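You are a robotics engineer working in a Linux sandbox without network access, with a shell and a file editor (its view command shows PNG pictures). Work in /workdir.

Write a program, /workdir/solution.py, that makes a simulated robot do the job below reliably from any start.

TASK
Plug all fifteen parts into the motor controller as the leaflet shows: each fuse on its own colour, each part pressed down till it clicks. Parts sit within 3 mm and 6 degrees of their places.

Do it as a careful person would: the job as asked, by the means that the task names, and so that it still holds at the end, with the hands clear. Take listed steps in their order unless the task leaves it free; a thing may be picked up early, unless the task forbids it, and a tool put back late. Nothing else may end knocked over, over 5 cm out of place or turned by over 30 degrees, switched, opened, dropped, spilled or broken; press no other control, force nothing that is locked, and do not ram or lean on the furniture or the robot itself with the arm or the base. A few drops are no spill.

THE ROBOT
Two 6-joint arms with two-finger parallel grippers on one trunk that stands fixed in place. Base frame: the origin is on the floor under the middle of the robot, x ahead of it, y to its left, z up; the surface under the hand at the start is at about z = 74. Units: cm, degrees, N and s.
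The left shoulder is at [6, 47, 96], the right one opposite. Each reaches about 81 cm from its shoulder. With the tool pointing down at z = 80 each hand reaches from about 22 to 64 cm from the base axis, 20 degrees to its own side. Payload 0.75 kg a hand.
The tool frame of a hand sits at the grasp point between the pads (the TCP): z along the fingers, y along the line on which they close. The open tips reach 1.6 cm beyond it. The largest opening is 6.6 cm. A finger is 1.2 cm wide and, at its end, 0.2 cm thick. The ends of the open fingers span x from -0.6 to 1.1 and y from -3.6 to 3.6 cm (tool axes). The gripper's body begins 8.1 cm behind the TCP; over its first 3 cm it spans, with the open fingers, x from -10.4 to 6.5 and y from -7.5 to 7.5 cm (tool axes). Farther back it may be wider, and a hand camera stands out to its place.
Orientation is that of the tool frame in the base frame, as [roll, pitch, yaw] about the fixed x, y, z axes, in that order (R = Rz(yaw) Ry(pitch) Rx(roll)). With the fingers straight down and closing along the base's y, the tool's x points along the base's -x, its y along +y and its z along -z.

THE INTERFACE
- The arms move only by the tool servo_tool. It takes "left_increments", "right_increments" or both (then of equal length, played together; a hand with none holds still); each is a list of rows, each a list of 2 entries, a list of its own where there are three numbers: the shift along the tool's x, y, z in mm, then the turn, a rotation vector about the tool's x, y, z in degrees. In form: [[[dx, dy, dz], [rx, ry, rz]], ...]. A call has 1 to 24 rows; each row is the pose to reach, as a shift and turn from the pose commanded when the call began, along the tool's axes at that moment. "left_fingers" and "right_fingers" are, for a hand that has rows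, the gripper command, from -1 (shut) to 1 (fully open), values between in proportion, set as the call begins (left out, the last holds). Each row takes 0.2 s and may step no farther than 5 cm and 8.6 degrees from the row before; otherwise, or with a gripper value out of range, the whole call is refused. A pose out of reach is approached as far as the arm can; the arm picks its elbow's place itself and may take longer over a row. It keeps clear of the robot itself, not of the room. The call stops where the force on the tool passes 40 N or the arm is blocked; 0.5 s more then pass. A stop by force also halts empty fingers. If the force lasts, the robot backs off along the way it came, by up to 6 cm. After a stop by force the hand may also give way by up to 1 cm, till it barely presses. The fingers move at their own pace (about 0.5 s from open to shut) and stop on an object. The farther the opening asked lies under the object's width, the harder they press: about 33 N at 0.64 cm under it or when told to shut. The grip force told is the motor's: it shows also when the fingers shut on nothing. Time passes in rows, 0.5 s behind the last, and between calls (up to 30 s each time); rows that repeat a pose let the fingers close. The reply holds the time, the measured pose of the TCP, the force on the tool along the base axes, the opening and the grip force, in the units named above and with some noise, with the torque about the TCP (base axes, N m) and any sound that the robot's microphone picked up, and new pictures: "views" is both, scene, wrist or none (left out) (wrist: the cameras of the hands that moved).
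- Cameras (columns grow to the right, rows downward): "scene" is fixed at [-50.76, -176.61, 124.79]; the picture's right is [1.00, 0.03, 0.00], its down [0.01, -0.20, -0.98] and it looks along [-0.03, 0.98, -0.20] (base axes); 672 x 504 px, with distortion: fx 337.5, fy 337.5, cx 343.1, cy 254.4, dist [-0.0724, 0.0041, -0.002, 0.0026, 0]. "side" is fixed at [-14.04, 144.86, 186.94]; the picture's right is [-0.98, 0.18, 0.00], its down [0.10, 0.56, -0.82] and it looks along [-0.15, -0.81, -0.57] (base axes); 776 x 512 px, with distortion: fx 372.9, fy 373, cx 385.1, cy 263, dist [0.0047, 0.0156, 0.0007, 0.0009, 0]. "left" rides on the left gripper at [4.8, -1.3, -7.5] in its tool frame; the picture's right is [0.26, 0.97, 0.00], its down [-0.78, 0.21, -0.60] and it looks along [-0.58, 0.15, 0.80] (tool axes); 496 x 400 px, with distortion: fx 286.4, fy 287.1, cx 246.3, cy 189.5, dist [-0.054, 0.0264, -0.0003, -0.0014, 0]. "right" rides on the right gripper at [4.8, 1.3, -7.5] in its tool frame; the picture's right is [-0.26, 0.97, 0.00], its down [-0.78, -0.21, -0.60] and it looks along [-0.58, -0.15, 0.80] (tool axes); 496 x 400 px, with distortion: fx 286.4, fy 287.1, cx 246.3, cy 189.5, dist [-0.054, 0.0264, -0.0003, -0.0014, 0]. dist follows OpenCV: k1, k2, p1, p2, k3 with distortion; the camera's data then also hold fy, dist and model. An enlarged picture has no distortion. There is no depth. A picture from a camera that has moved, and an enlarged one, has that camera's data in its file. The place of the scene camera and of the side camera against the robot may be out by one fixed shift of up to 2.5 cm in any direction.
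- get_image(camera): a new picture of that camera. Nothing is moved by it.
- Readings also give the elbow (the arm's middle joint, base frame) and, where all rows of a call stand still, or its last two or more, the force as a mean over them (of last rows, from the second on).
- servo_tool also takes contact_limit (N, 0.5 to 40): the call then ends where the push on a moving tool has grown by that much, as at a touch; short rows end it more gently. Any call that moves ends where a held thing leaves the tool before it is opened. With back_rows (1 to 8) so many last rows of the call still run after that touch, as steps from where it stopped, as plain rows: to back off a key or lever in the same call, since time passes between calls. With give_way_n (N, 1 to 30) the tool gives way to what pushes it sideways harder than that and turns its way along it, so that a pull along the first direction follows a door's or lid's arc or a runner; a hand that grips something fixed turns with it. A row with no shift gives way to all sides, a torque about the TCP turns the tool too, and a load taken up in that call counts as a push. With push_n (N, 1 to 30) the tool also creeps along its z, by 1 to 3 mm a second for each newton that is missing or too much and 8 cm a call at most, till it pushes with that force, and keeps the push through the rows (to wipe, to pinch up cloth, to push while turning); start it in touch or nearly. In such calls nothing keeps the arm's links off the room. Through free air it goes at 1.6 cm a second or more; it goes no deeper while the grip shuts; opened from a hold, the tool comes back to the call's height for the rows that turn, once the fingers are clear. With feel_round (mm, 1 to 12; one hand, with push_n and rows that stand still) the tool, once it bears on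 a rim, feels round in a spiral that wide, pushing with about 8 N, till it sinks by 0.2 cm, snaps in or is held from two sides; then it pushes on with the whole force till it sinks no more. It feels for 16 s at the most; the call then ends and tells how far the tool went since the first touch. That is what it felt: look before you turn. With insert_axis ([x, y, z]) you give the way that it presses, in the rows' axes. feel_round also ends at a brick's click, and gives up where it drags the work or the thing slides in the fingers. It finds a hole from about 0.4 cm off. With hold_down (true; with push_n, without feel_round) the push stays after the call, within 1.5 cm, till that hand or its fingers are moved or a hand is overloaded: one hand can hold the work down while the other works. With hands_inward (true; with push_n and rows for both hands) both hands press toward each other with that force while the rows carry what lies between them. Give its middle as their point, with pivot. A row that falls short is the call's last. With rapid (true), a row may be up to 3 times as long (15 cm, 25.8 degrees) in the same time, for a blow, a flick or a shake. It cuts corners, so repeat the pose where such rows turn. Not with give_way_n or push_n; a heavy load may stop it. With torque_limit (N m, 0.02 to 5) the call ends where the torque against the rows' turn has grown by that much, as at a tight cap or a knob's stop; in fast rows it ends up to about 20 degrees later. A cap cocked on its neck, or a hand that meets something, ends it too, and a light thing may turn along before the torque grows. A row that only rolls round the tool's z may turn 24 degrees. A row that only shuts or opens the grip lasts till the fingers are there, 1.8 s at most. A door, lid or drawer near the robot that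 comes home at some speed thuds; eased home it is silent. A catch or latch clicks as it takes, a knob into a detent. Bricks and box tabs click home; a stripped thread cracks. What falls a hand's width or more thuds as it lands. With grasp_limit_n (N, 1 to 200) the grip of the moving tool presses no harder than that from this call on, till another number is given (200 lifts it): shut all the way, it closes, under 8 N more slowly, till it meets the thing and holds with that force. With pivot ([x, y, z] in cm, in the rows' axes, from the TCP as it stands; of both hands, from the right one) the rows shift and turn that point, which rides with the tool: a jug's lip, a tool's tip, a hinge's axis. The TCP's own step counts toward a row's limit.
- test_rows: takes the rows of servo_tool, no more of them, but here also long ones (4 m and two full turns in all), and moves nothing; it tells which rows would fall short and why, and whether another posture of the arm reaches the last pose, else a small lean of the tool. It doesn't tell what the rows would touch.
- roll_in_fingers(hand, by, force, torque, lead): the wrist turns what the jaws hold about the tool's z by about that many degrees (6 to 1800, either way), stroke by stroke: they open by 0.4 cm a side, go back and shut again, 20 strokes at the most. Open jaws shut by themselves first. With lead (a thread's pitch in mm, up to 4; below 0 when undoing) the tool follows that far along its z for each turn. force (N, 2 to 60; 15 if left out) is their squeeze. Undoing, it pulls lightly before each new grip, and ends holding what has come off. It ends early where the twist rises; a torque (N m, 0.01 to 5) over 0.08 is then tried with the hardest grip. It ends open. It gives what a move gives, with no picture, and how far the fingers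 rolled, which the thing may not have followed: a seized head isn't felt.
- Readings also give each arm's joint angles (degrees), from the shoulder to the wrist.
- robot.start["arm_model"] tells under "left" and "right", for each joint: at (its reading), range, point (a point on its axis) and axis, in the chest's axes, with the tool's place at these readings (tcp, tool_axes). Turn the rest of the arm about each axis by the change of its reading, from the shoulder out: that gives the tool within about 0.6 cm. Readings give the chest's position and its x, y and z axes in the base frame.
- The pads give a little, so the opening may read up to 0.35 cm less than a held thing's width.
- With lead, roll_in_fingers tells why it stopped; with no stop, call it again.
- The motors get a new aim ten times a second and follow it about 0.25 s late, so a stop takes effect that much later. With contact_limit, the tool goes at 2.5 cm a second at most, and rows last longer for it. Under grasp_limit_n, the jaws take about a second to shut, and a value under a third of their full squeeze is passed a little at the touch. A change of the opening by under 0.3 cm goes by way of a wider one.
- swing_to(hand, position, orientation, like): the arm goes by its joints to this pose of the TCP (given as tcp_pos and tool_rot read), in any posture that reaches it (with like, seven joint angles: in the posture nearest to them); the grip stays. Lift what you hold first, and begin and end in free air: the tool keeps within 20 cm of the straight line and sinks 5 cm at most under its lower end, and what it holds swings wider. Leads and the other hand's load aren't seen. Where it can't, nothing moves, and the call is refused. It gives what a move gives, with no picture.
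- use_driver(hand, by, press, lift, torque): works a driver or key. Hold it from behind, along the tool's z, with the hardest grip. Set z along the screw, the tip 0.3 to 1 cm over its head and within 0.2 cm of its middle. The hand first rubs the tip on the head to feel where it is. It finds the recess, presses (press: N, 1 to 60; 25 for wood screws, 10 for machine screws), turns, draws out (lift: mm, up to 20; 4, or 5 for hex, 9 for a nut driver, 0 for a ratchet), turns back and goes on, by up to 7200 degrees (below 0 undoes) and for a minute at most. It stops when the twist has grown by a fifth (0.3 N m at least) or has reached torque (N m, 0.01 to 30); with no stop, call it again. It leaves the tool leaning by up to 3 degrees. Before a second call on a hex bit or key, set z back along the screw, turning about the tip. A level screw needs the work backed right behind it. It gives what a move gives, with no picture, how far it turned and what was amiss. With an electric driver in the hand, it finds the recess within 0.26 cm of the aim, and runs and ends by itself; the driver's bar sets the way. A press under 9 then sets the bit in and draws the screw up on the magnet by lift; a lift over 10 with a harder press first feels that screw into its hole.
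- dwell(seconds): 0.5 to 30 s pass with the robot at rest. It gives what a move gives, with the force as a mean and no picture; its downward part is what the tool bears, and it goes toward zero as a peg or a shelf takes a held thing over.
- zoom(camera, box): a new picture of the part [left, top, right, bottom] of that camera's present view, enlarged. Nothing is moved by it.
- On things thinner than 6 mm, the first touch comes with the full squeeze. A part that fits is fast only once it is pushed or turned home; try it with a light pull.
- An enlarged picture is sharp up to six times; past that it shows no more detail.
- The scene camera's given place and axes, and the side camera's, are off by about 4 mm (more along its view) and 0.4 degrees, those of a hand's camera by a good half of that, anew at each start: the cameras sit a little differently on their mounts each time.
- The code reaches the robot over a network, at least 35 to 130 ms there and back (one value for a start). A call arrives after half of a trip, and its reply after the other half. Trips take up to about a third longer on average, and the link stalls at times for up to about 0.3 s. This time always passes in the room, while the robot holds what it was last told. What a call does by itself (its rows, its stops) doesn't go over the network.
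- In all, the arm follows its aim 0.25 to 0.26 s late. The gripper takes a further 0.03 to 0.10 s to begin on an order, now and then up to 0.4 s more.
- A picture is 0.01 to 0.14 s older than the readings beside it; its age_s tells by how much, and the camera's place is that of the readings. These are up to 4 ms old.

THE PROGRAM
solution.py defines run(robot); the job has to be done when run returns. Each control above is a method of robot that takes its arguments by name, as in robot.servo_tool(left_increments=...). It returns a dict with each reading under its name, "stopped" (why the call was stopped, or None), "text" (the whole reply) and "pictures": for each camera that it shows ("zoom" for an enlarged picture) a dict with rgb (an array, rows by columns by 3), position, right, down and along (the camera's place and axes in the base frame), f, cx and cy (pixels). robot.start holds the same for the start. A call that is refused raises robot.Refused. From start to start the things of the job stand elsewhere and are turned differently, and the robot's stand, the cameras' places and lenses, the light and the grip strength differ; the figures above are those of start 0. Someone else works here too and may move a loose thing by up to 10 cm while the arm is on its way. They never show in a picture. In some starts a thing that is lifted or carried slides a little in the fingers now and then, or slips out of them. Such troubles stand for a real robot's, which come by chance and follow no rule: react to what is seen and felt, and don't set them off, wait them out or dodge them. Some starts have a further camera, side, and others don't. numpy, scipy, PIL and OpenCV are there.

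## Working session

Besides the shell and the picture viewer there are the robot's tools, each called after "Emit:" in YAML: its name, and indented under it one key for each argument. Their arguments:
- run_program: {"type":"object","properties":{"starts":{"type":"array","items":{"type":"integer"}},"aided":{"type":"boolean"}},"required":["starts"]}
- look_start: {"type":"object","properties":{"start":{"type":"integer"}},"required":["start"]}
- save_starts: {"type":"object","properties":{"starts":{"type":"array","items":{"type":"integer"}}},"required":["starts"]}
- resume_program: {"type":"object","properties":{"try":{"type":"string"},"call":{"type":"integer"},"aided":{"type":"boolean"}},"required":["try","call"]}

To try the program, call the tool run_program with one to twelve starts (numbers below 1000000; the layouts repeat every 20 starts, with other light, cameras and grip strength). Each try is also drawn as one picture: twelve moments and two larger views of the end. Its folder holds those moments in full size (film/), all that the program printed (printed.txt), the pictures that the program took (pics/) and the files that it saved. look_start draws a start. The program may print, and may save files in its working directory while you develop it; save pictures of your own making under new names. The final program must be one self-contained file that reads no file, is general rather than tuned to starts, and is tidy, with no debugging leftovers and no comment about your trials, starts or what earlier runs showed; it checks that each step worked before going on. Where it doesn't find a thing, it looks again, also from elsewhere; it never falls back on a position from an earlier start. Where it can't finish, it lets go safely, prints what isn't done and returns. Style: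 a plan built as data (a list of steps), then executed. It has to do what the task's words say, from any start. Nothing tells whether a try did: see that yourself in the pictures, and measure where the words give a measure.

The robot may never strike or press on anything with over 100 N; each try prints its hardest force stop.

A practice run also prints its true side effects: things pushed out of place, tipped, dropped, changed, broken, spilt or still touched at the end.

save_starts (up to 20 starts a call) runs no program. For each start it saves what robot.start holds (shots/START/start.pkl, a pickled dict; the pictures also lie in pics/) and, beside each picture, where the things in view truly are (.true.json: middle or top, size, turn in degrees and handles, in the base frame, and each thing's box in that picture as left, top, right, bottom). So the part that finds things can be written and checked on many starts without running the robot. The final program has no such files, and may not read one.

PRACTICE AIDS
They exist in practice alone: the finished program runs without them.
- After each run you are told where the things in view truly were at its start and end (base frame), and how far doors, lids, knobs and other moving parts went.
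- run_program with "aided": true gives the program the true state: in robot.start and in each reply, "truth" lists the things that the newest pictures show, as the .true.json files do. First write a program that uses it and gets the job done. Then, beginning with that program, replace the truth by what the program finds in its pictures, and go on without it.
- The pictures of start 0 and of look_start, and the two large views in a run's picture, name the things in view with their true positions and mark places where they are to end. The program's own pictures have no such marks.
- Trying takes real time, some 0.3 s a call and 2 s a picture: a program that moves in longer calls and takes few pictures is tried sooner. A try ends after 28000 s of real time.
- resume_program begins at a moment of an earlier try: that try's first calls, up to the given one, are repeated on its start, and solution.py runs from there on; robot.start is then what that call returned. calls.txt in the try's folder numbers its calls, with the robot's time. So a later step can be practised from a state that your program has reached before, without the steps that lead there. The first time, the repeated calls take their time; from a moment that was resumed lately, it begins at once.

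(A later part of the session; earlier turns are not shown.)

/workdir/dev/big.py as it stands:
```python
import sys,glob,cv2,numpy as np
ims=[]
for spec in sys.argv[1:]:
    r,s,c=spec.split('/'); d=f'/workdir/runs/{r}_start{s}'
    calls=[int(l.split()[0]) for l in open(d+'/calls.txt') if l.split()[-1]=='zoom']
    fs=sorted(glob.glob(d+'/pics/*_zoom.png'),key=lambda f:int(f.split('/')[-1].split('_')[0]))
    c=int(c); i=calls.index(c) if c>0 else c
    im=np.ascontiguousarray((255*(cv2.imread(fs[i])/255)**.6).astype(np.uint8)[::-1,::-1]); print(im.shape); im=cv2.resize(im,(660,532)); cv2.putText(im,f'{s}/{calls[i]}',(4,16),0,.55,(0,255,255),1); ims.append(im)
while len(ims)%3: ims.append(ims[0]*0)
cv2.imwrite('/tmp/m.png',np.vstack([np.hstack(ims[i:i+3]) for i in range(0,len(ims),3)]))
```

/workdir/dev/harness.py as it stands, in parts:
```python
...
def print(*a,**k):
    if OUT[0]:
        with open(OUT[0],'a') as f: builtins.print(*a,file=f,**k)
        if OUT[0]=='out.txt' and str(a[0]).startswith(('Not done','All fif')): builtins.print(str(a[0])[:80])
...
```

Emit:
run_program:
  starts: [96,97,98,99,100,102,103,104,105,106,107,108]

```text
start 96: the program ran to its end; ended at 980 s after 828 calls; force stops 0; side effects: none; picture: runs/057_start96/film.png
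truly, at the start (base frame, cm): processor module middle [49.0, -24.3, 76.1], turned -90.0 degrees; display module middle [63.0, 24.5, 76.2], turned -90.0 degrees; terminal plug middle [63.0, -17.3, 76.5], turned -90.0 degrees; terminal plug middle [63.0, -22.6, 76.5], turned -90.0 degrees; terminal plug middle [63.0, -27.9, 76.5], turned -90.0 degrees; plug-in relay middle [49.0, 25.0, 77.3], turned -90.0 degrees; plug-in relay middle [49.0, 17.5, 77.3], turned -90.0 degrees; red fuse middle [56.0, -22.6, 76.2], turned -90.0 degrees; blue fuse middle [56.0, -27.9, 76.2], turned -90.0 degrees; yellow fuse middle [56.0, -17.3, 76.2], turned -90.0 degrees; encoder knob middle [63.0, 17.0, 76.8], turned -90.0 degrees; encoder knob middle [49.0, -17.3, 76.8], turned -90.0 degrees; cup carrier middle [52.5, 59.5, 76.9], turned -90.0 degrees; cup practice board middle [56.0, 61.0, 75.5], turned -90.0 degrees; carrier handle middle [66.5, 59.5, 81.1], turned -90.0 degrees; controller main board middle [55.0, -0.5, 76.7], turned -90.0 degrees
truly, at the end (base frame, cm): processor module middle [49.6, 8.0, 77.5], turned -90.0 degrees; display module middle [49.6, 0.6, 77.6], turned -90.0 degrees; driver module middle [54.9, 8.9, 77.7], turned -90.0 degrees; driver module middle [54.8, 4.7, 77.7], turned -91.0 degrees; driver module middle [54.8, 0.5, 77.7], turned -91.0 degrees; terminal plug middle [60.2, 0.5, 77.8], turned -91.0 degrees; terminal plug middle [60.2, 4.7, 77.8], turned -91.0 degrees; terminal plug middle [60.3, 8.9, 77.8], turned -90.0 degrees; plug-in relay middle [60.1, -4.7, 78.7], turned -90.0 degrees; plug-in relay middle [60.0, -9.9, 78.7], turned -91.0 degrees; red fuse middle [54.9, -3.9, 77.5], turned -91.0 degrees; blue fuse middle [54.8, -7.3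, 77.6], turned -91.0 degrees; yellow fuse middle [54.8, -10.7, 77.6], turned -91.0 degrees; encoder knob middle [49.5, -5.2, 78.1], turned -91.0 degrees; encoder knob middle [49.5, -10.0, 78.1], turned -92.0 degrees; small black lid middle [46.8, 35.4, 75.8], turned -90.0 degrees
All fifteen parts have clicked home.

start 97: the program ran to its end; ended at 967 s after 806 calls; force stops 0; side effects: none; picture: runs/057_start97/film.png
truly, at the start (base frame, cm): processor module middle [49.0, -24.2, 76.1], turned -90.0 degrees; display module middle [63.0, 24.5, 76.2], turned -90.0 degrees; driver module middle [56.0, 26.9, 76.4], turned -90.0 degrees; driver module middle [56.0, 21.6, 76.4], turned -90.0 degrees; driver module middle [56.0, 16.3, 76.4], turned -90.0 degrees; terminal plug middle [63.0, -17.3, 76.5], turned -90.0 degrees; terminal plug middle [63.0, -22.6, 76.5], turned -90.0 degrees; terminal plug middle [63.0, -27.9, 76.5], turned -90.0 degrees; plug-in relay middle [49.0, 25.0, 77.3], turned -90.0 degrees; plug-in relay middle [49.0, 17.5, 77.3], turned -90.0 degrees; encoder knob middle [63.0, 17.0, 76.8], turned -90.0 degrees; encoder knob middle [49.0, -17.3, 76.8], turned -90.0 degrees; red patch lead middle [44.9, -58.8, 74.3]; controller main board middle [55.0, -0.5, 76.7], turned -90.0 degrees; controller kit board middle [56.0, -0.5, 75.0], turned -90.0 degrees; red patch plug middle [54.9, -63.3, 74.6], turned -90.0 degrees
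truly, at the end (base frame, cm): processor module middle [49.7, 7.9, 77.4], turned -91.0 degrees; display module middle [49.6, 0.5, 77.5], turned -91.0 degrees; driver module middle [54.9, 8.8, 77.7], turned -91.0 degrees; driver module middle [54.9, 4.6, 77.7], turned -91.0 degrees; driver module middle [54.8, 0.4, 77.7], turned -91.0 degrees; terminal plug middle [60.2, 0.2, 77.8], turned -91.0 degrees; terminal plug middle [60.3, 4.5, 77.8], turned -91.0 degrees; terminal plug middle [60.3, 8.7, 77.8], turned -91.0 degrees; plug-in relay middle [60.1, -4.9, 78.6], turned -91.0 degrees; plug-in relay middle [60.0, -10.1, 78.6], turned -91.0 degrees; red fuse middle [54.9, -4.0, 77.5], turned -91.0 degrees; blue fuse middle [54.8, -7.4, 77.6], turned -91.0 degrees; yellow fuse middle [54.7, -10.8, 77.6], turned -91.0 degrees; encoder knob middle [49.5, -5.3, 78.1], turned -96.0 degrees; encoder knob middle [49.4, -10.1, 78.1], turned -92.0 degrees; small black lid middle [46.8, 35.4, 75.8], turned -90.0 degrees
While trying to plug a knob into SPEED: the knob is not where it was
All fifteen parts have clicked home.

start 98: the program ran to its end; ended at 1060 s after 814 calls; force stops 0; side effects: none; picture: runs/057_start98/film.png
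truly, at the start (base frame, cm): processor module middle [49.0, -24.2, 76.1], turned -90.0 degrees; display module middle [63.0, 24.5, 76.2], turned -90.0 degrees; terminal plug middle [63.0, -17.3, 76.5], turned -90.0 degrees; terminal plug middle [63.0, -22.6, 76.5], turned -90.0 degrees; terminal plug middle [63.0, -27.9, 76.5], turned -90.0 degrees; plug-in relay middle [49.0, 25.0, 77.3], turned -90.0 degrees; plug-in relay middle [49.0, 17.5, 77.3], turned -90.0 degrees; red fuse middle [56.0, -22.6, 76.2], turned -90.0 degrees; blue fuse middle [56.0, -27.9, 76.2], turned -90.0 degrees; yellow fuse middle [56.0, -17.3, 76.2], turned -90.0 degrees; encoder knob middle [49.0, -17.3, 76.8], turned -90.0 degrees; black patch plug middle [54.9, -39.8, 74.6], turned -90.0 degrees; black patch lead middle [44.9, -44.3, 74.3]; controller main board middle [55.0, -0.5, 76.7], turned -90.0 degrees; cup carrier middle [52.5, 59.5, 76.9], turned -90.0 degrees; controller kit board middle [56.0, -0.5, 75.0], turned -90.0 degrees
truly, at the end (base frame, cm): processor module middle [49.5, 7.9, 77.4], turned -90.0 degrees; display module middle [49.4, 0.5, 77.5], turned -90.0 degrees; driver module middle [54.7, 8.9, 77.7], turned -90.0 degrees; driver module middle [54.7, 4.7, 77.7], turned -90.0 degrees; driver module middle [54.6, 0.5, 77.7], turned -90.0 degrees; terminal plug middle [60.0, 0.5, 77.8], turned -90.0 degrees; terminal plug middle [60.1, 4.7, 77.8], turned -90.0 degrees; terminal plug middle [60.1, 8.9, 77.8], turned -90.0 degrees; plug-in relay middle [60.0, -4.8, 78.6], turned -90.0 degrees; plug-in relay middle [60.0, -9.9, 78.6], turned -90.0 degrees; red fuse middle [54.8, -3.9, 77.6], turned -90.0 degrees; blue fuse middle [54.8, -7.3, 77.6],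 turned -90.0 degrees; yellow fuse middle [54.7, -10.7, 77.6], turned -90.0 degrees; encoder knob middle [49.4, -5.3, 78.1], turned -89.0 degrees; encoder knob middle [49.4, -10.1, 78.1], turned -91.0 degrees; small black lid middle [46.8, 35.4, 75.8], turned -90.0 degrees
While trying to plug a driver into DRIVER 3: the fingers did not take the driver
All fifteen parts have clicked home.

start 99: the program ran to its end; ended at 949 s after 793 calls; force stops 0; side effects: none; picture: runs/057_start99/film.png
truly, at the start (base frame, cm): processor module middle [49.0, -24.3, 76.1], turned -90.0 degrees; display module middle [63.0, 24.5, 76.2], turned -90.0 degrees; driver module middle [56.0, 26.9, 76.4], turned -90.0 degrees; driver module middle [56.0, 21.6, 76.4], turned -90.0 degrees; driver module middle [56.0, 16.3, 76.4], turned -90.0 degrees; terminal plug middle [63.0, -17.3, 76.5], turned -90.0 degrees; terminal plug middle [63.0, -22.6, 76.5], turned -90.0 degrees; terminal plug middle [63.0, -27.9, 76.5], turned -90.0 degrees; plug-in relay middle [49.0, 25.0, 77.3], turned -90.0 degrees; plug-in relay middle [49.0, 17.5, 77.3], turned -90.0 degrees; red fuse middle [56.0, -22.6, 76.2], turned -90.0 degrees; blue fuse middle [56.0, -27.9, 76.2], turned -90.0 degrees; yellow fuse middle [56.0, -17.3, 76.2], turned -90.0 degrees; encoder knob middle [63.0, 17.0, 76.8], turned -90.0 degrees; encoder knob middle [49.0, -17.3, 76.8], turned -90.0 degrees; small black lid middle [46.8, 35.4, 75.8], turned -90.0 degrees
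truly, at the end (base frame, cm): processor module middle [49.6, 7.9, 77.5], turned -90.0 degrees; display module middle [49.6, 0.4, 77.5], turned -90.0 degrees; driver module middle [54.8, 8.8, 77.7], turned -90.0 degrees; driver module middle [54.8, 4.6, 77.7], turned -90.0 degrees; driver module middle [54.8, 0.4, 77.7], turned -90.0 degrees; terminal plug middle [60.2, 0.4, 77.8], turned -90.0 degrees; terminal plug middle [60.2, 4.6, 77.8], turned -90.0 degrees; terminal plug middle [60.2, 8.8, 77.8], turned -90.0 degrees; plug-in relay middle [60.1, -4.8, 78.6], turned -89.0 degrees; plug-in relay middle [60.1, -10.1, 78.6], turned -90.0 degrees; red fuse middle [54.9, -4.0, 77.6], turned -90.0 degrees; blue fuse middle [54.9, -7.4, 77.6], turned -90.0 degrees; yellow fuse middle [54.9, -10.8, 77.5], turned -90.0 degrees; encoder knob middle [49.5, -5.4, 78.1], turned -89.0 degrees; encoder knob middle [49.5, -10.2, 78.1], turned -91.0 degrees; small black lid middle [46.8, 35.4, 75.8], turned -90.0 degrees
All fifteen parts have clicked home.

start 100: the program ran to its end; ended at 1325 s after 1004 calls; force stops 0; side effects: none; picture: runs/057_start100/film.png
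truly, at the start (base frame, cm): processor module middle [49.0, -24.3, 76.1], turned -90.0 degrees; display module middle [63.0, 24.5, 76.2], turned -90.0 degrees; driver module middle [56.0, 26.9, 76.4], turned -90.0 degrees; driver module middle [56.0, 21.6, 76.4], turned -90.0 degrees; driver module middle [56.0, 16.3, 76.4], turned -90.0 degrees; terminal plug middle [63.0, -17.3, 76.5], turned -90.0 degrees; terminal plug middle [63.0, -22.6, 76.5], turned -90.0 degrees; terminal plug middle [63.0, -27.9, 76.5], turned -90.0 degrees; plug-in relay middle [49.0, 25.0, 77.3], turned -90.0 degrees; plug-in relay middle [49.0, 17.5, 77.3], turned -90.0 degrees; encoder knob middle [63.0, 17.0, 76.8], turned -90.0 degrees; encoder knob middle [49.0, -17.3, 76.8], turned -90.0 degrees; red patch lead middle [44.8, -58.8, 74.3]; red patch plug middle [54.9, -63.3, 74.6], turned -90.0 degrees; red patch plug middle [54.9, -54.3, 74.6], turned -90.0 degrees; controller main board middle [55.0, -0.5, 76.7], turned -90.0 degrees
truly, at the end (base frame, cm): processor module middle [49.6, 8.0, 77.4], turned -92.0 degrees; display module middle [49.5, 0.6, 77.6], turned -91.0 degrees; driver module middle [54.9, 8.9, 77.7], turned -91.0 degrees; driver module middle [54.8, 4.7, 77.7], turned -91.0 degrees; driver module middle [54.7, 0.5, 77.7], turned -91.0 degrees; terminal plug middle [60.1, 0.4, 77.8], turned -91.0 degrees; terminal plug middle [60.2, 4.6, 77.8], turned -91.0 degrees; terminal plug middle [60.3, 8.8, 77.8], turned -92.0 degrees; plug-in relay middle [60.0, -4.8, 78.6], turned -91.0 degrees; plug-in relay middle [59.8, -10.0, 78.6], turned -92.0 degrees; red fuse middle [54.7, -3.9, 77.6], turned -91.0 degrees; blue fuse middle [54.7, -7.3, 77.5],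 turned -91.0 degrees; yellow fuse middle [54.6, -10.7, 77.5], turned -91.0 degrees; encoder knob middle [49.4, -5.2, 78.1], turned -91.0 degrees; encoder knob middle [49.3, -10.0, 78.1], turned -91.0 degrees; small black lid middle [46.8, 35.4, 75.8], turned -90.0 degrees
While trying to plug a terminal plug into MOTOR 2: stopped in row 1 (left hand): the held thing left the tool; the commanded pose is now the measured one
While trying to plug a terminal plug into MOTOR 2: the terminal plug is not where it was
While trying to plug a driver into DRIVER 3: the fingers did not take the driver
All fifteen parts have clicked home.

start 102: the program ran to its end; ended at 1016 s after 858 calls; force stops 0; side effects: none; picture: runs/057_start102/film.png
truly, at the start (base frame, cm): processor module middle [49.0, -24.2, 76.1], turned -90.0 degrees; display module middle [63.0, 24.5, 76.2], turned -90.0 degrees; driver module middle [56.0, 26.9, 76.4], turned -90.0 degrees; driver module middle [56.0, 21.6, 76.4], turned -90.0 degrees; driver module middle [56.0, 16.3, 76.4], turned -90.0 degrees; terminal plug middle [63.0, -22.6, 76.5], turned -90.0 degrees; terminal plug middle [63.0, -27.9, 76.5], turned -90.0 degrees; plug-in relay middle [49.0, 25.0, 77.3], turned -90.0 degrees; plug-in relay middle [49.0, 17.5, 77.3], turned -90.0 degrees; encoder knob middle [63.0, 17.0, 76.8], turned -90.0 degrees; encoder knob middle [49.0, -17.3, 76.8], turned -90.0 degrees; red patch lead middle [44.9, -58.8, 74.3]; red patch plug middle [54.9, -63.3, 74.6], turned -90.0 degrees; controller main board middle [55.0, -0.5, 76.7], turned -90.0 degrees; controller kit board middle [56.0, -0.5, 75.0], turned -90.0 degrees; red patch plug middle [54.9, -54.3,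 74.6], turned -90.0 degrees
truly, at the end (base frame, cm): processor module middle [49.6, 8.0, 77.4], turned -91.0 degrees; display module middle [49.5, 0.6, 77.5], turned -91.0 degrees; driver module middle [54.9, 8.8, 77.7], turned -92.0 degrees; driver module middle [54.8, 4.7, 77.7], turned -91.0 degrees; driver module middle [54.7, 0.5, 77.7], turned -91.0 degrees; terminal plug middle [60.1, 0.4, 77.8], turned -91.0 degrees; terminal plug middle [60.2, 4.6, 77.8], turned -92.0 degrees; terminal plug middle [60.2, 8.8, 77.8], turned -92.0 degrees; plug-in relay middle [60.0, -4.8, 78.6], turned -91.0 degrees; plug-in relay middle [59.9, -10.0, 78.6], turned -91.0 degrees; red fuse middle [54.8, -4.0, 77.6], turned -91.0 degrees; blue fuse middle [54.7, -7.4, 77.5], turned -91.0 degrees; yellow fuse middle [54.6, -10.8, 77.5], turned -91.0 degrees; encoder knob middle [49.4, -5.3, 78.1], turned -90.0 degrees; encoder knob middle [49.3, -10.1, 78.1], turned -91.0 degrees; small black lid middle [46.8, 35.4, 75.8], turned -90.0 degrees
All fifteen parts have clicked home.

start 103: the program ran to its end; ended at 1027 s after 840 calls; force stops 0; side effects: none; picture: runs/057_start103/film.png
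truly, at the start (base frame, cm): processor module middle [49.0, -24.3, 76.1], turned -90.0 degrees; display module middle [63.0, 24.5, 76.2], turned -90.0 degrees; terminal plug middle [63.0, -17.3, 76.5], turned -90.0 degrees; terminal plug middle [63.0, -22.6, 76.5], turned -90.0 degrees; terminal plug middle [63.0, -27.9, 76.5], turned -90.0 degrees; plug-in relay middle [49.0, 25.0, 77.3], turned -90.0 degrees; plug-in relay middle [49.0, 17.5, 77.3], turned -90.0 degrees; encoder knob middle [63.0, 17.0, 76.8], turned -90.0 degrees; encoder knob middle [49.0, -17.3, 76.8], turned -90.0 degrees; red patch lead middle [44.8, -58.8, 74.3]; cup carrier middle [52.5, 59.5, 76.9], turned -90.0 degrees; cup practice board middle [56.0, 61.0, 75.5], turned -90.0 degrees; red patch plug middle [54.9, -63.3, 74.6], turned -90.0 degrees; small black lid middle [47.5, 44.7, 75.8], turned -90.0 degrees; carrier handle middle [66.5, 59.5, 81.1], turned -90.0 degrees; red patch plug middle [54.9, -54.3, 74.6], turned -90.0 degrees
truly, at the end (base frame, cm): processor module middle [49.5, 7.9, 77.4], turned -90.0 degrees; display module middle [49.4, 0.5, 77.6], turned -90.0 degrees; driver module middle [54.7, 8.9, 77.7], turned -90.0 degrees; driver module middle [54.7, 4.7, 77.7], turned -90.0 degrees; driver module middle [54.6, 0.5, 77.7], turned -91.0 degrees; terminal plug middle [60.0, 0.4, 77.8], turned -90.0 degrees; terminal plug middle [60.1, 4.6, 77.8], turned -90.0 degrees; terminal plug middle [60.1, 8.8, 77.8], turned -90.0 degrees; plug-in relay middle [60.0, -4.8, 78.6], turned -90.0 degrees; plug-in relay middle [59.9, -10.0, 78.6], turned -91.0 degrees; red fuse middle [54.7, -4.0, 77.6], turned -90.0 degrees; blue fuse middle [54.7, -7.4, 77.6], turned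 -90.0 degrees; yellow fuse middle [54.7, -10.8, 77.6], turned -90.0 degrees; encoder knob middle [49.4, -5.3, 78.1], turned -90.0 degrees; encoder knob middle [49.3, -10.1, 78.1], turned -90.0 degrees; small black lid middle [46.8, 35.4, 75.8], turned -90.0 degrees
While trying to plug a relay into RELAY 1: the relay is not where it was
All fifteen parts have clicked home.

start 104: the program ran to its end; ended at 963 s after 801 calls; force stops 0; side effects: none; picture: runs/057_start104/film.png
truly, at the start (base frame, cm): processor module middle [49.0, -24.3, 76.1], turned -90.0 degrees; display module middle [63.0, 24.5, 76.2], turned -90.0 degrees; driver module middle [56.0, 26.9, 76.4], turned -90.0 degrees; driver module middle [56.0, 21.6, 76.4], turned -90.0 degrees; driver module middle [56.0, 16.3, 76.4], turned -90.0 degrees; terminal plug middle [63.0, -17.3, 76.5], turned -90.0 degrees; terminal plug middle [63.0, -22.6, 76.5], turned -90.0 degrees; terminal plug middle [63.0, -27.9, 76.5], turned -90.0 degrees; plug-in relay middle [49.0, 25.0, 77.3], turned -90.0 degrees; plug-in relay middle [49.0, 17.5, 77.3], turned -90.0 degrees; red fuse middle [56.0, -22.6, 76.2], turned -90.0 degrees; blue fuse middle [56.0, -27.9, 76.2], turned -90.0 degrees; yellow fuse middle [56.0, -17.3, 76.2], turned -90.0 degrees; encoder knob middle [63.0, 17.0, 76.8], turned -90.0 degrees; encoder knob middle [49.0, -17.3, 76.8], turned -90.0 degrees; cup carrier middle [52.5, 59.5, 76.9], turned -90.0 degrees
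truly, at the end (base frame, cm): processor module middle [49.6, 8.0, 77.5], turned -91.0 degrees; display module middle [49.5, 0.5, 77.6], turned -91.0 degrees; driver module middle [54.8, 8.8, 77.7], turned -91.0 degrees; driver module middle [54.8, 4.6, 77.7], turned -91.0 degrees; driver module middle [54.7, 0.4, 77.7], turned -90.0 degrees; terminal plug middle [60.1, 0.4, 77.8], turned -91.0 degrees; terminal plug middle [60.2, 4.6, 77.8], turned -91.0 degrees; terminal plug middle [60.2, 8.7, 77.8], turned -92.0 degrees; plug-in relay middle [60.0, -4.9, 78.6], turned -91.0 degrees; plug-in relay middle [59.9, -10.1, 78.6], turned -91.0 degrees; red fuse middle [54.8, -4.0, 77.6], turned -91.0 degrees; blue fuse middle [54.7, -7.4, 77.6], turned -91.0 degrees; yellow fuse middle [54.7, -10.8, 77.5], turned -91.0 degrees; encoder knob middle [49.4, -5.3, 78.1], turned -92.0 degrees; encoder knob middle [49.3, -10.1, 78.1], turned -91.0 degrees; small black lid middle [46.8, 35.4, 75.8], turned -90.0 degrees
All fifteen parts have clicked home.

start 105: the program ran to its end; ended at 926 s after 823 calls; force stops 0; side effects: none; picture: runs/057_start105/film.png
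truly, at the start (base frame, cm): processor module middle [49.0, -24.3, 76.1], turned -90.0 degrees; display module middle [63.0, 24.5, 76.2], turned -90.0 degrees; driver module middle [56.0, 26.9, 76.4], turned -90.0 degrees; driver module middle [56.0, 21.6, 76.4], turned -90.0 degrees; driver module middle [56.0, 16.3, 76.4], turned -90.0 degrees; terminal plug middle [63.0, -17.3, 76.5], turned -90.0 degrees; terminal plug middle [63.0, -22.6, 76.5], turned -90.0 degrees; terminal plug middle [63.0, -27.9, 76.5], turned -90.0 degrees; plug-in relay middle [49.0, 25.0, 77.3], turned -90.0 degrees; plug-in relay middle [49.0, 17.5, 77.3], turned -90.0 degrees; red fuse middle [56.0, -22.6, 76.2], turned -90.0 degrees; blue fuse middle [56.0, -27.9, 76.2], turned -90.0 degrees; yellow fuse middle [56.0, -17.3, 76.2], turned -90.0 degrees; encoder knob middle [63.0, 17.0, 76.8], turned -90.0 degrees; encoder knob middle [49.0, -17.3, 76.8], turned -90.0 degrees; controller main board middle [55.0, -0.5, 76.7], turned -90.0 degrees
truly, at the end (base frame, cm): processor module middle [49.7, 7.8, 77.5], turned -90.0 degrees; display module middle [49.6, 0.4, 77.6], turned -91.0 degrees; driver module middle [54.9, 8.7, 77.7], turned -91.0 degrees; driver module middle [54.9, 4.5, 77.7], turned -91.0 degrees; driver module middle [54.8, 0.3, 77.7], turned -91.0 degrees; terminal plug middle [60.2, 0.2, 77.8], turned -91.0 degrees; terminal plug middle [60.3, 4.4, 77.8], turned -91.0 degrees; terminal plug middle [60.3, 8.6, 77.8], turned -92.0 degrees; plug-in relay middle [60.1, -5.0, 78.6], turned -91.0 degrees; plug-in relay middle [60.0, -10.2, 78.6], turned -91.0 degrees; red fuse middle [54.9, -4.1, 77.6], turned -91.0 degrees; blue fuse middle [54.9, -7.5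, 77.5], turned -91.0 degrees; yellow fuse middle [54.8, -10.9, 77.5], turned -91.0 degrees; encoder knob middle [49.5, -5.4, 78.1], turned -92.0 degrees; encoder knob middle [49.4, -10.2, 78.1], turned -90.0 degrees; small black lid middle [46.8, 35.4, 75.8], turned -90.0 degrees
All fifteen parts have clicked home.

start 106: the program ran to its end; ended at 1065 s after 873 calls; force stops 0; side effects: none; picture: runs/057_start106/film.png
truly, at the start (base frame, cm): processor module middle [49.0, -24.3, 76.1], turned -90.0 degrees; display module middle [63.0, 24.5, 76.2], turned -90.0 degrees; terminal plug middle [63.0, -17.3, 76.5], turned -90.0 degrees; terminal plug middle [63.0, -22.6, 76.5], turned -90.0 degrees; terminal plug middle [63.0, -27.9, 76.5], turned -90.0 degrees; plug-in relay middle [49.0, 25.0, 77.3], turned -90.0 degrees; plug-in relay middle [49.0, 17.5, 77.3], turned -90.0 degrees; red fuse middle [56.0, -22.6, 76.2], turned -90.0 degrees; blue fuse middle [56.0, -27.9, 76.2], turned -90.0 degrees; yellow fuse middle [56.0, -17.3, 76.2], turned -90.0 degrees; encoder knob middle [49.0, -17.3, 76.8], turned -90.0 degrees; cup carrier middle [52.5, 59.5, 76.9], turned -90.0 degrees; cup practice board middle [56.0, 61.0, 75.5], turned -90.0 degrees; small black lid middle [47.5, 44.7, 75.8], turned -90.0 degrees; carrier handle middle [66.5, 59.5, 81.1], turned -90.0 degrees; controller main board middle [55.0, -0.5, 76.7], turned -90.0 degrees
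truly, at the end (base frame, cm): display module middle [49.5, 0.5, 77.5], turned -89.0 degrees; driver module middle [54.7, 0.5, 77.7], turned -90.0 degrees; terminal plug middle [60.1, 0.5, 77.8], turned -90.0 degrees; terminal plug middle [60.1, 4.7, 77.8], turned -90.0 degrees; terminal plug middle [60.1, 8.9, 77.8], turned -90.0 degrees; plug-in relay middle [60.1, -4.7, 78.6], turned -90.0 degrees; plug-in relay middle [60.1, -9.9, 78.6], turned -90.0 degrees; red fuse middle [54.8, -3.9, 77.5], turned -90.0 degrees; blue fuse middle [54.9, -7.3, 77.5], turned -90.0 degrees; yellow fuse middle [54.8, -10.7, 77.6], turned -90.0 degrees; encoder knob middle [49.5, -10.1, 78.1], turned -90.0 degrees; small black lid middle [46.8, 35.4, 75.8], turned -90.0 degrees; black patch plug middle [54.9, -39.8, 74.6], turned -90.0 degrees; small black lid middle [58.5, 35.6, 75.8], turned -90.0 degrees; black patch lead middle [44.8, -44.3, 74.3]; small black lid middle [47.5, 44.7, 75.8], turned -90.0 degrees
While trying to plug a terminal plug into MOTOR 2: the terminal plug has turned in the fingers
While trying to plug a driver into DRIVER 3: stopped in row 4 (left hand): the held thing left the tool; the commanded pose is now the measured one
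All fifteen parts have clicked home.

start 107: the program ran to its end; ended at 967 s after 822 calls; force stops 0; side effects: none; picture: runs/057_start107/film.png
truly, at the start (base frame, cm): processor module middle [49.0, -24.3, 76.1], turned -90.0 degrees; display module middle [63.0, 24.5, 76.2], turned -90.0 degrees; driver module middle [56.0, 26.9, 76.4], turned -90.0 degrees; driver module middle [56.0, 21.6, 76.4], turned -90.0 degrees; driver module middle [56.0, 16.3, 76.4], turned -90.0 degrees; terminal plug middle [63.0, -17.3, 76.5], turned -90.0 degrees; terminal plug middle [63.0, -22.6, 76.5], turned -90.0 degrees; terminal plug middle [63.0, -27.9, 76.5], turned -90.0 degrees; plug-in relay middle [49.0, 25.0, 77.3], turned -90.0 degrees; plug-in relay middle [49.0, 17.5, 77.3], turned -90.0 degrees; red fuse middle [56.0, -22.6, 76.2], turned -90.0 degrees; blue fuse middle [56.0, -27.9, 76.2], turned -90.0 degrees; yellow fuse middle [56.0, -17.3, 76.2], turned -90.0 degrees; encoder knob middle [63.0, 17.0, 76.8], turned -90.0 degrees; encoder knob middle [49.0, -17.3, 76.8], turned -90.0 degrees; cup carrier middle [52.5, 59.5, 76.9], turned -90.0 degrees
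truly, at the end (base frame, cm): processor module middle [49.4, 8.2, 77.5], turned -90.0 degrees; display module middle [49.3, 0.8, 77.5], turned -91.0 degrees; driver module middle [54.7, 9.1, 77.7], turned -91.0 degrees; driver module middle [54.6, 4.9, 77.7], turned -91.0 degrees; driver module middle [54.5, 0.7, 77.7], turned -91.0 degrees; terminal plug middle [59.9, 0.6, 77.8], turned -91.0 degrees; terminal plug middle [60.0, 4.8, 77.8], turned -91.0 degrees; terminal plug middle [60.0, 9.0, 77.8], turned -91.0 degrees; plug-in relay middle [59.9, -4.6, 78.6], turned -90.0 degrees; plug-in relay middle [59.8, -9.8, 78.6], turned -91.0 degrees; red fuse middle [54.7, -3.7, 77.5], turned -91.0 degrees; blue fuse middle [54.6, -7.1, 77.6], turned -91.0 degrees; yellow fuse middle [54.6, -10.5, 77.6], turned -91.0 degrees; encoder knob middle [49.3, -5.1, 78.1], turned -90.0 degrees; encoder knob middle [49.2, -9.9, 78.1], turned -101.0 degrees; small black lid middle [46.8, 35.4, 75.8], turned -90.0 degrees
While trying to plug a knob into TORQUE: the knob is not where it was
All fifteen parts have clicked home.

start 108: the program ran to its end; ended at 964 s after 822 calls; force stops 0; side effects: none; picture: runs/057_start108/film.png
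truly, at the start (base frame, cm): processor module middle [49.0, -24.3, 76.1], turned -90.0 degrees; display module middle [63.0, 24.5, 76.2], turned -90.0 degrees; terminal plug middle [63.0, -17.3, 76.5], turned -90.0 degrees; terminal plug middle [63.0, -22.6, 76.5], turned -90.0 degrees; terminal plug middle [63.0, -27.9, 76.5], turned -90.0 degrees; plug-in relay middle [49.0, 25.0, 77.3], turned -90.0 degrees; plug-in relay middle [49.0, 17.5, 77.3], turned -90.0 degrees; red fuse middle [56.0, -22.6, 76.2], turned -90.0 degrees; blue fuse middle [56.0, -27.9, 76.2], turned -90.0 degrees; yellow fuse middle [56.0, -17.3, 76.2], turned -90.0 degrees; encoder knob middle [63.0, 17.0, 76.8], turned -90.0 degrees; encoder knob middle [49.0, -17.3, 76.8], turned -90.0 degrees; cup carrier middle [52.5, 59.5, 76.9], turned -90.0 degrees; black patch plug middle [54.9, -39.8, 74.6], turned -90.0 degrees; black patch lead middle [44.8, -44.3, 74.3]; cup practice board middle [56.0, 61.0, 75.5], turned -90.0 degrees
truly, at the end (base frame, cm): processor module middle [49.6, 7.9, 77.5], turned -90.0 degrees; display module middle [49.5, 0.4, 77.5], turned -90.0 degrees; driver module middle [54.8, 8.8, 77.7], turned -90.0 degrees; driver module middle [54.8, 4.6, 77.7], turned -90.0 degrees; driver module middle [54.7, 0.4, 77.7], turned -90.0 degrees; terminal plug middle [60.1, 0.3, 77.8], turned -90.0 degrees; terminal plug middle [60.2, 4.5, 77.8], turned -90.0 degrees; terminal plug middle [60.2, 8.7, 77.8], turned -90.0 degrees; plug-in relay middle [60.1, -4.9, 78.6], turned -91.0 degrees; plug-in relay middle [60.0, -10.0, 78.6], turned -90.0 degrees; red fuse middle [54.9, -4.0, 77.5], turned -90.0 degrees; blue fuse middle [54.8, -7.4, 77.6], turned -90.0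 degrees; yellow fuse middle [54.8, -10.8, 77.6], turned -90.0 degrees; encoder knob middle [49.5, -5.4, 78.1], turned -90.0 degrees; encoder knob middle [49.5, -10.2, 78.1], turned -91.0 degrees; small black lid middle [46.8, 35.4, 75.8], turned -90.0 degrees
All fifteen parts have clicked home.
```

```bash
cd /workdir && cmp solution.py /tmp/solution_056.py && echo same && wc -l solution.py && ls runs/057_start106 && ls runs/057_start106/film && python3 dev/big.py 057/106/-1 057/106/-2 057/106/-3 057/106/-4
```

```text
same
2039 solution.py
calls.txt
film
film.png
pics
printed.txt
solution.py
00_0s.png
01_35s.png
02_76s.png
03_126s.png
04_179s.png
05_254s.png
06_357s.png
07_497s.png
08_648s.png
09_802s.png
10_944s.png
11_1065s.png
(394, 496, 3)
(394, 496, 3)
(394, 496, 3)
(394, 496, 3)
```

```bash
cd /workdir && cat runs/057_start106/printed.txt; echo ------; cat runs/057_start100/printed.txt; echo ------; cat runs/057_start107/printed.txt; echo -----; cat runs/057_start97/printed.txt
```

```text
While trying to plug a terminal plug into MOTOR 2: the terminal plug has turned in the fingers
While trying to plug a driver into DRIVER 3: stopped in row 4 (left hand): the held thing left the tool; the commanded pose is now the measured one
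All fifteen parts have clicked home.
------
While trying to plug a terminal plug into MOTOR 2: stopped in row 1 (left hand): the held thing left the tool; the commanded pose is now the measured one
While trying to plug a terminal plug into MOTOR 2: the terminal plug is not where it was
While trying to plug a driver into DRIVER 3: the fingers did not take the driver
All fifteen parts have clicked home.
------
While trying to plug a knob into TORQUE: the knob is not where it was
All fifteen parts have clicked home.
-----
While trying to plug a knob into SPEED: the knob is not where it was
All fifteen parts have clicked home.
```

View /tmp/m.png

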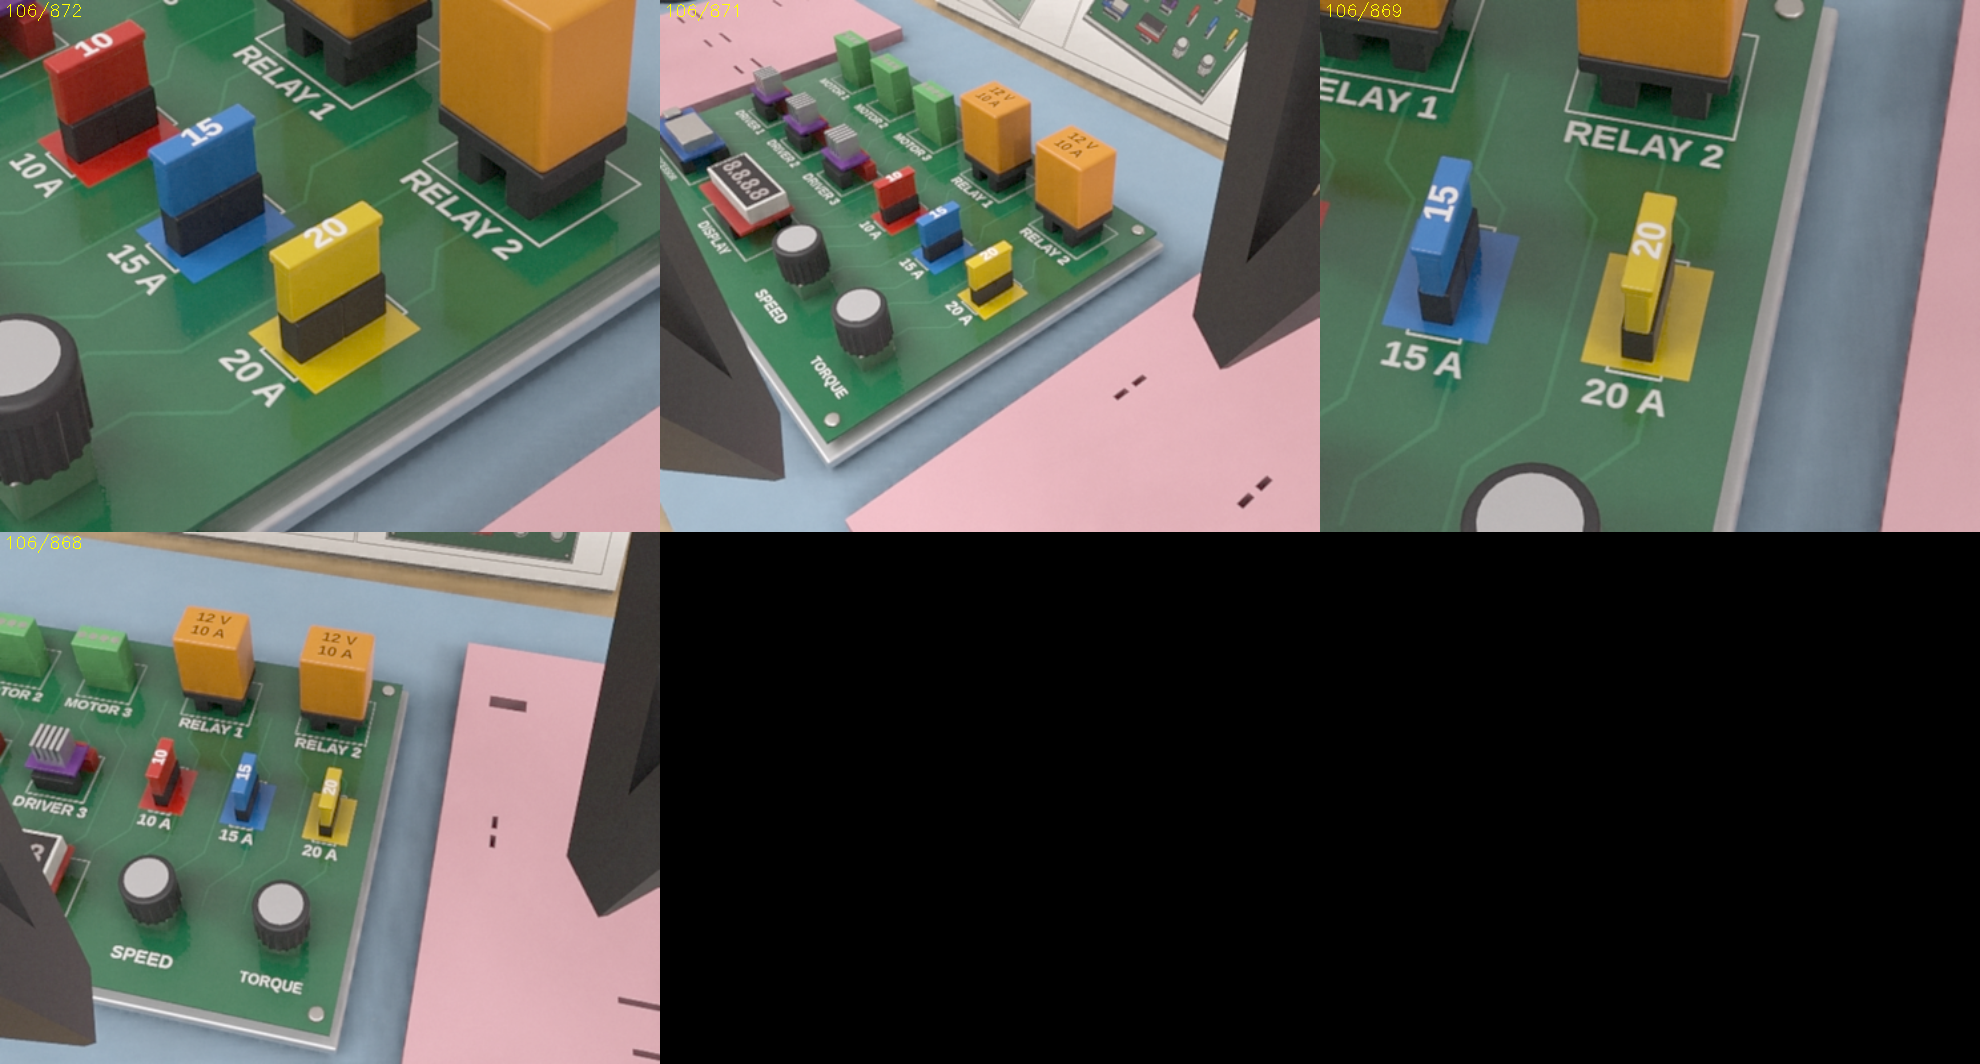

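View /workdir/runs/057_start106/film.png

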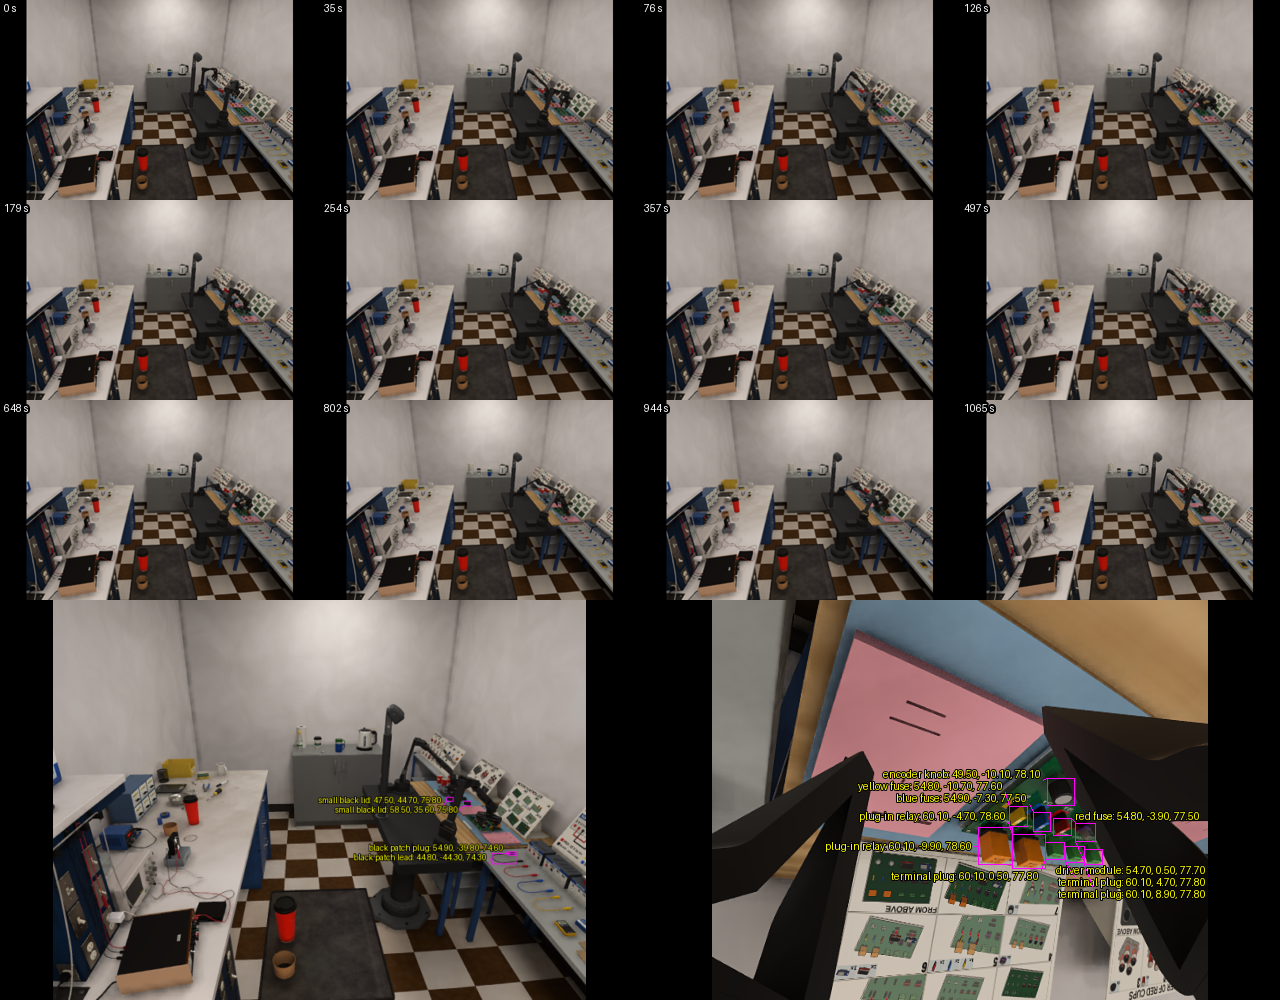

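```bash
cd /workdir && cat dev/lastpics.py | head -40; for s in 106 100; do echo == $s; grep -n -i "left the tool" runs/057_start$s/calls.txt | cut -c1-200; grep -c -i click runs/057_start$s/calls.txt; head -3 runs/057_start$s/calls.txt | cut -c1-200; grep swing_to runs/057_start$s/calls.txt | cut -c1-110 | head -70; done; ls runs/057_start106/pics | tail -8
```

```text
import sys,glob,cv2,numpy as np
d=sys.argv[1]; a,b=int(sys.argv[2]),int(sys.argv[3])
calls=[int(l.split()[0]) for l in open(d+'/calls.txt') if l.split()[-1]=='zoom']
fs=sorted(glob.glob(d+'/pics/*_zoom.png'),key=lambda f:int(f.split('/')[-1].split('_')[0]))
print(len(calls),len(fs)); ims=[]
for c,f in zip(calls,fs):
    if a<=c<=b:
        im=np.ascontiguousarray((255*(cv2.imread(f)/255)**.7).astype(np.uint8)[::-1,::-1]); im=cv2.resize(im,(400,322)); cv2.putText(im,str(c),(4,16),0,.55,(0,255,255),1); ims.append(im)
while len(ims)%5: ims.append(ims[0]*0)
cv2.imwrite('/tmp/m.png',np.vstack([np.hstack(ims[i:i+5]) for i in range(0,len(ims),5)]))
== 106
0
1 3.4 s servo_tool
2 4.2 s swing_to
3 6.0 s servo_tool
2 4.2 s swing_to
4 6.8 s swing_to
151 204.1 s swing_to
152 204.9 s swing_to
542 658.6 s swing_to
543 659.4 s swing_to
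== 100
0
1 2.6 s servo_tool
2 3.5 s swing_to
3 7.1 s servo_tool
2 3.5 s swing_to
4 8.0 s swing_to
147 201.6 s swing_to
148 202.4 s swing_to
158 219.0 s swing_to
159 219.8 s swing_to
642 843.4 s swing_to
643 844.2 s swing_to
926_zoom.json
926_zoom.png
927_zoom.json
927_zoom.png
929_zoom.json
929_zoom.png
930_zoom.json
930_zoom.png
```

```bash
cd /workdir && python3 -c "
from PIL import Image
import glob
f=[x for x in sorted(glob.glob('runs/057_start106/pics/*871*')) if not x.endswith('json')]
print(f)
im=Image.open(f[0]).crop((0,10,240,260)).resize((1200,1250),Image.LANCZOS); im.save('/tmp/c106.png')
"
```

```text
['runs/057_start106/pics/871_zoom.png']
```

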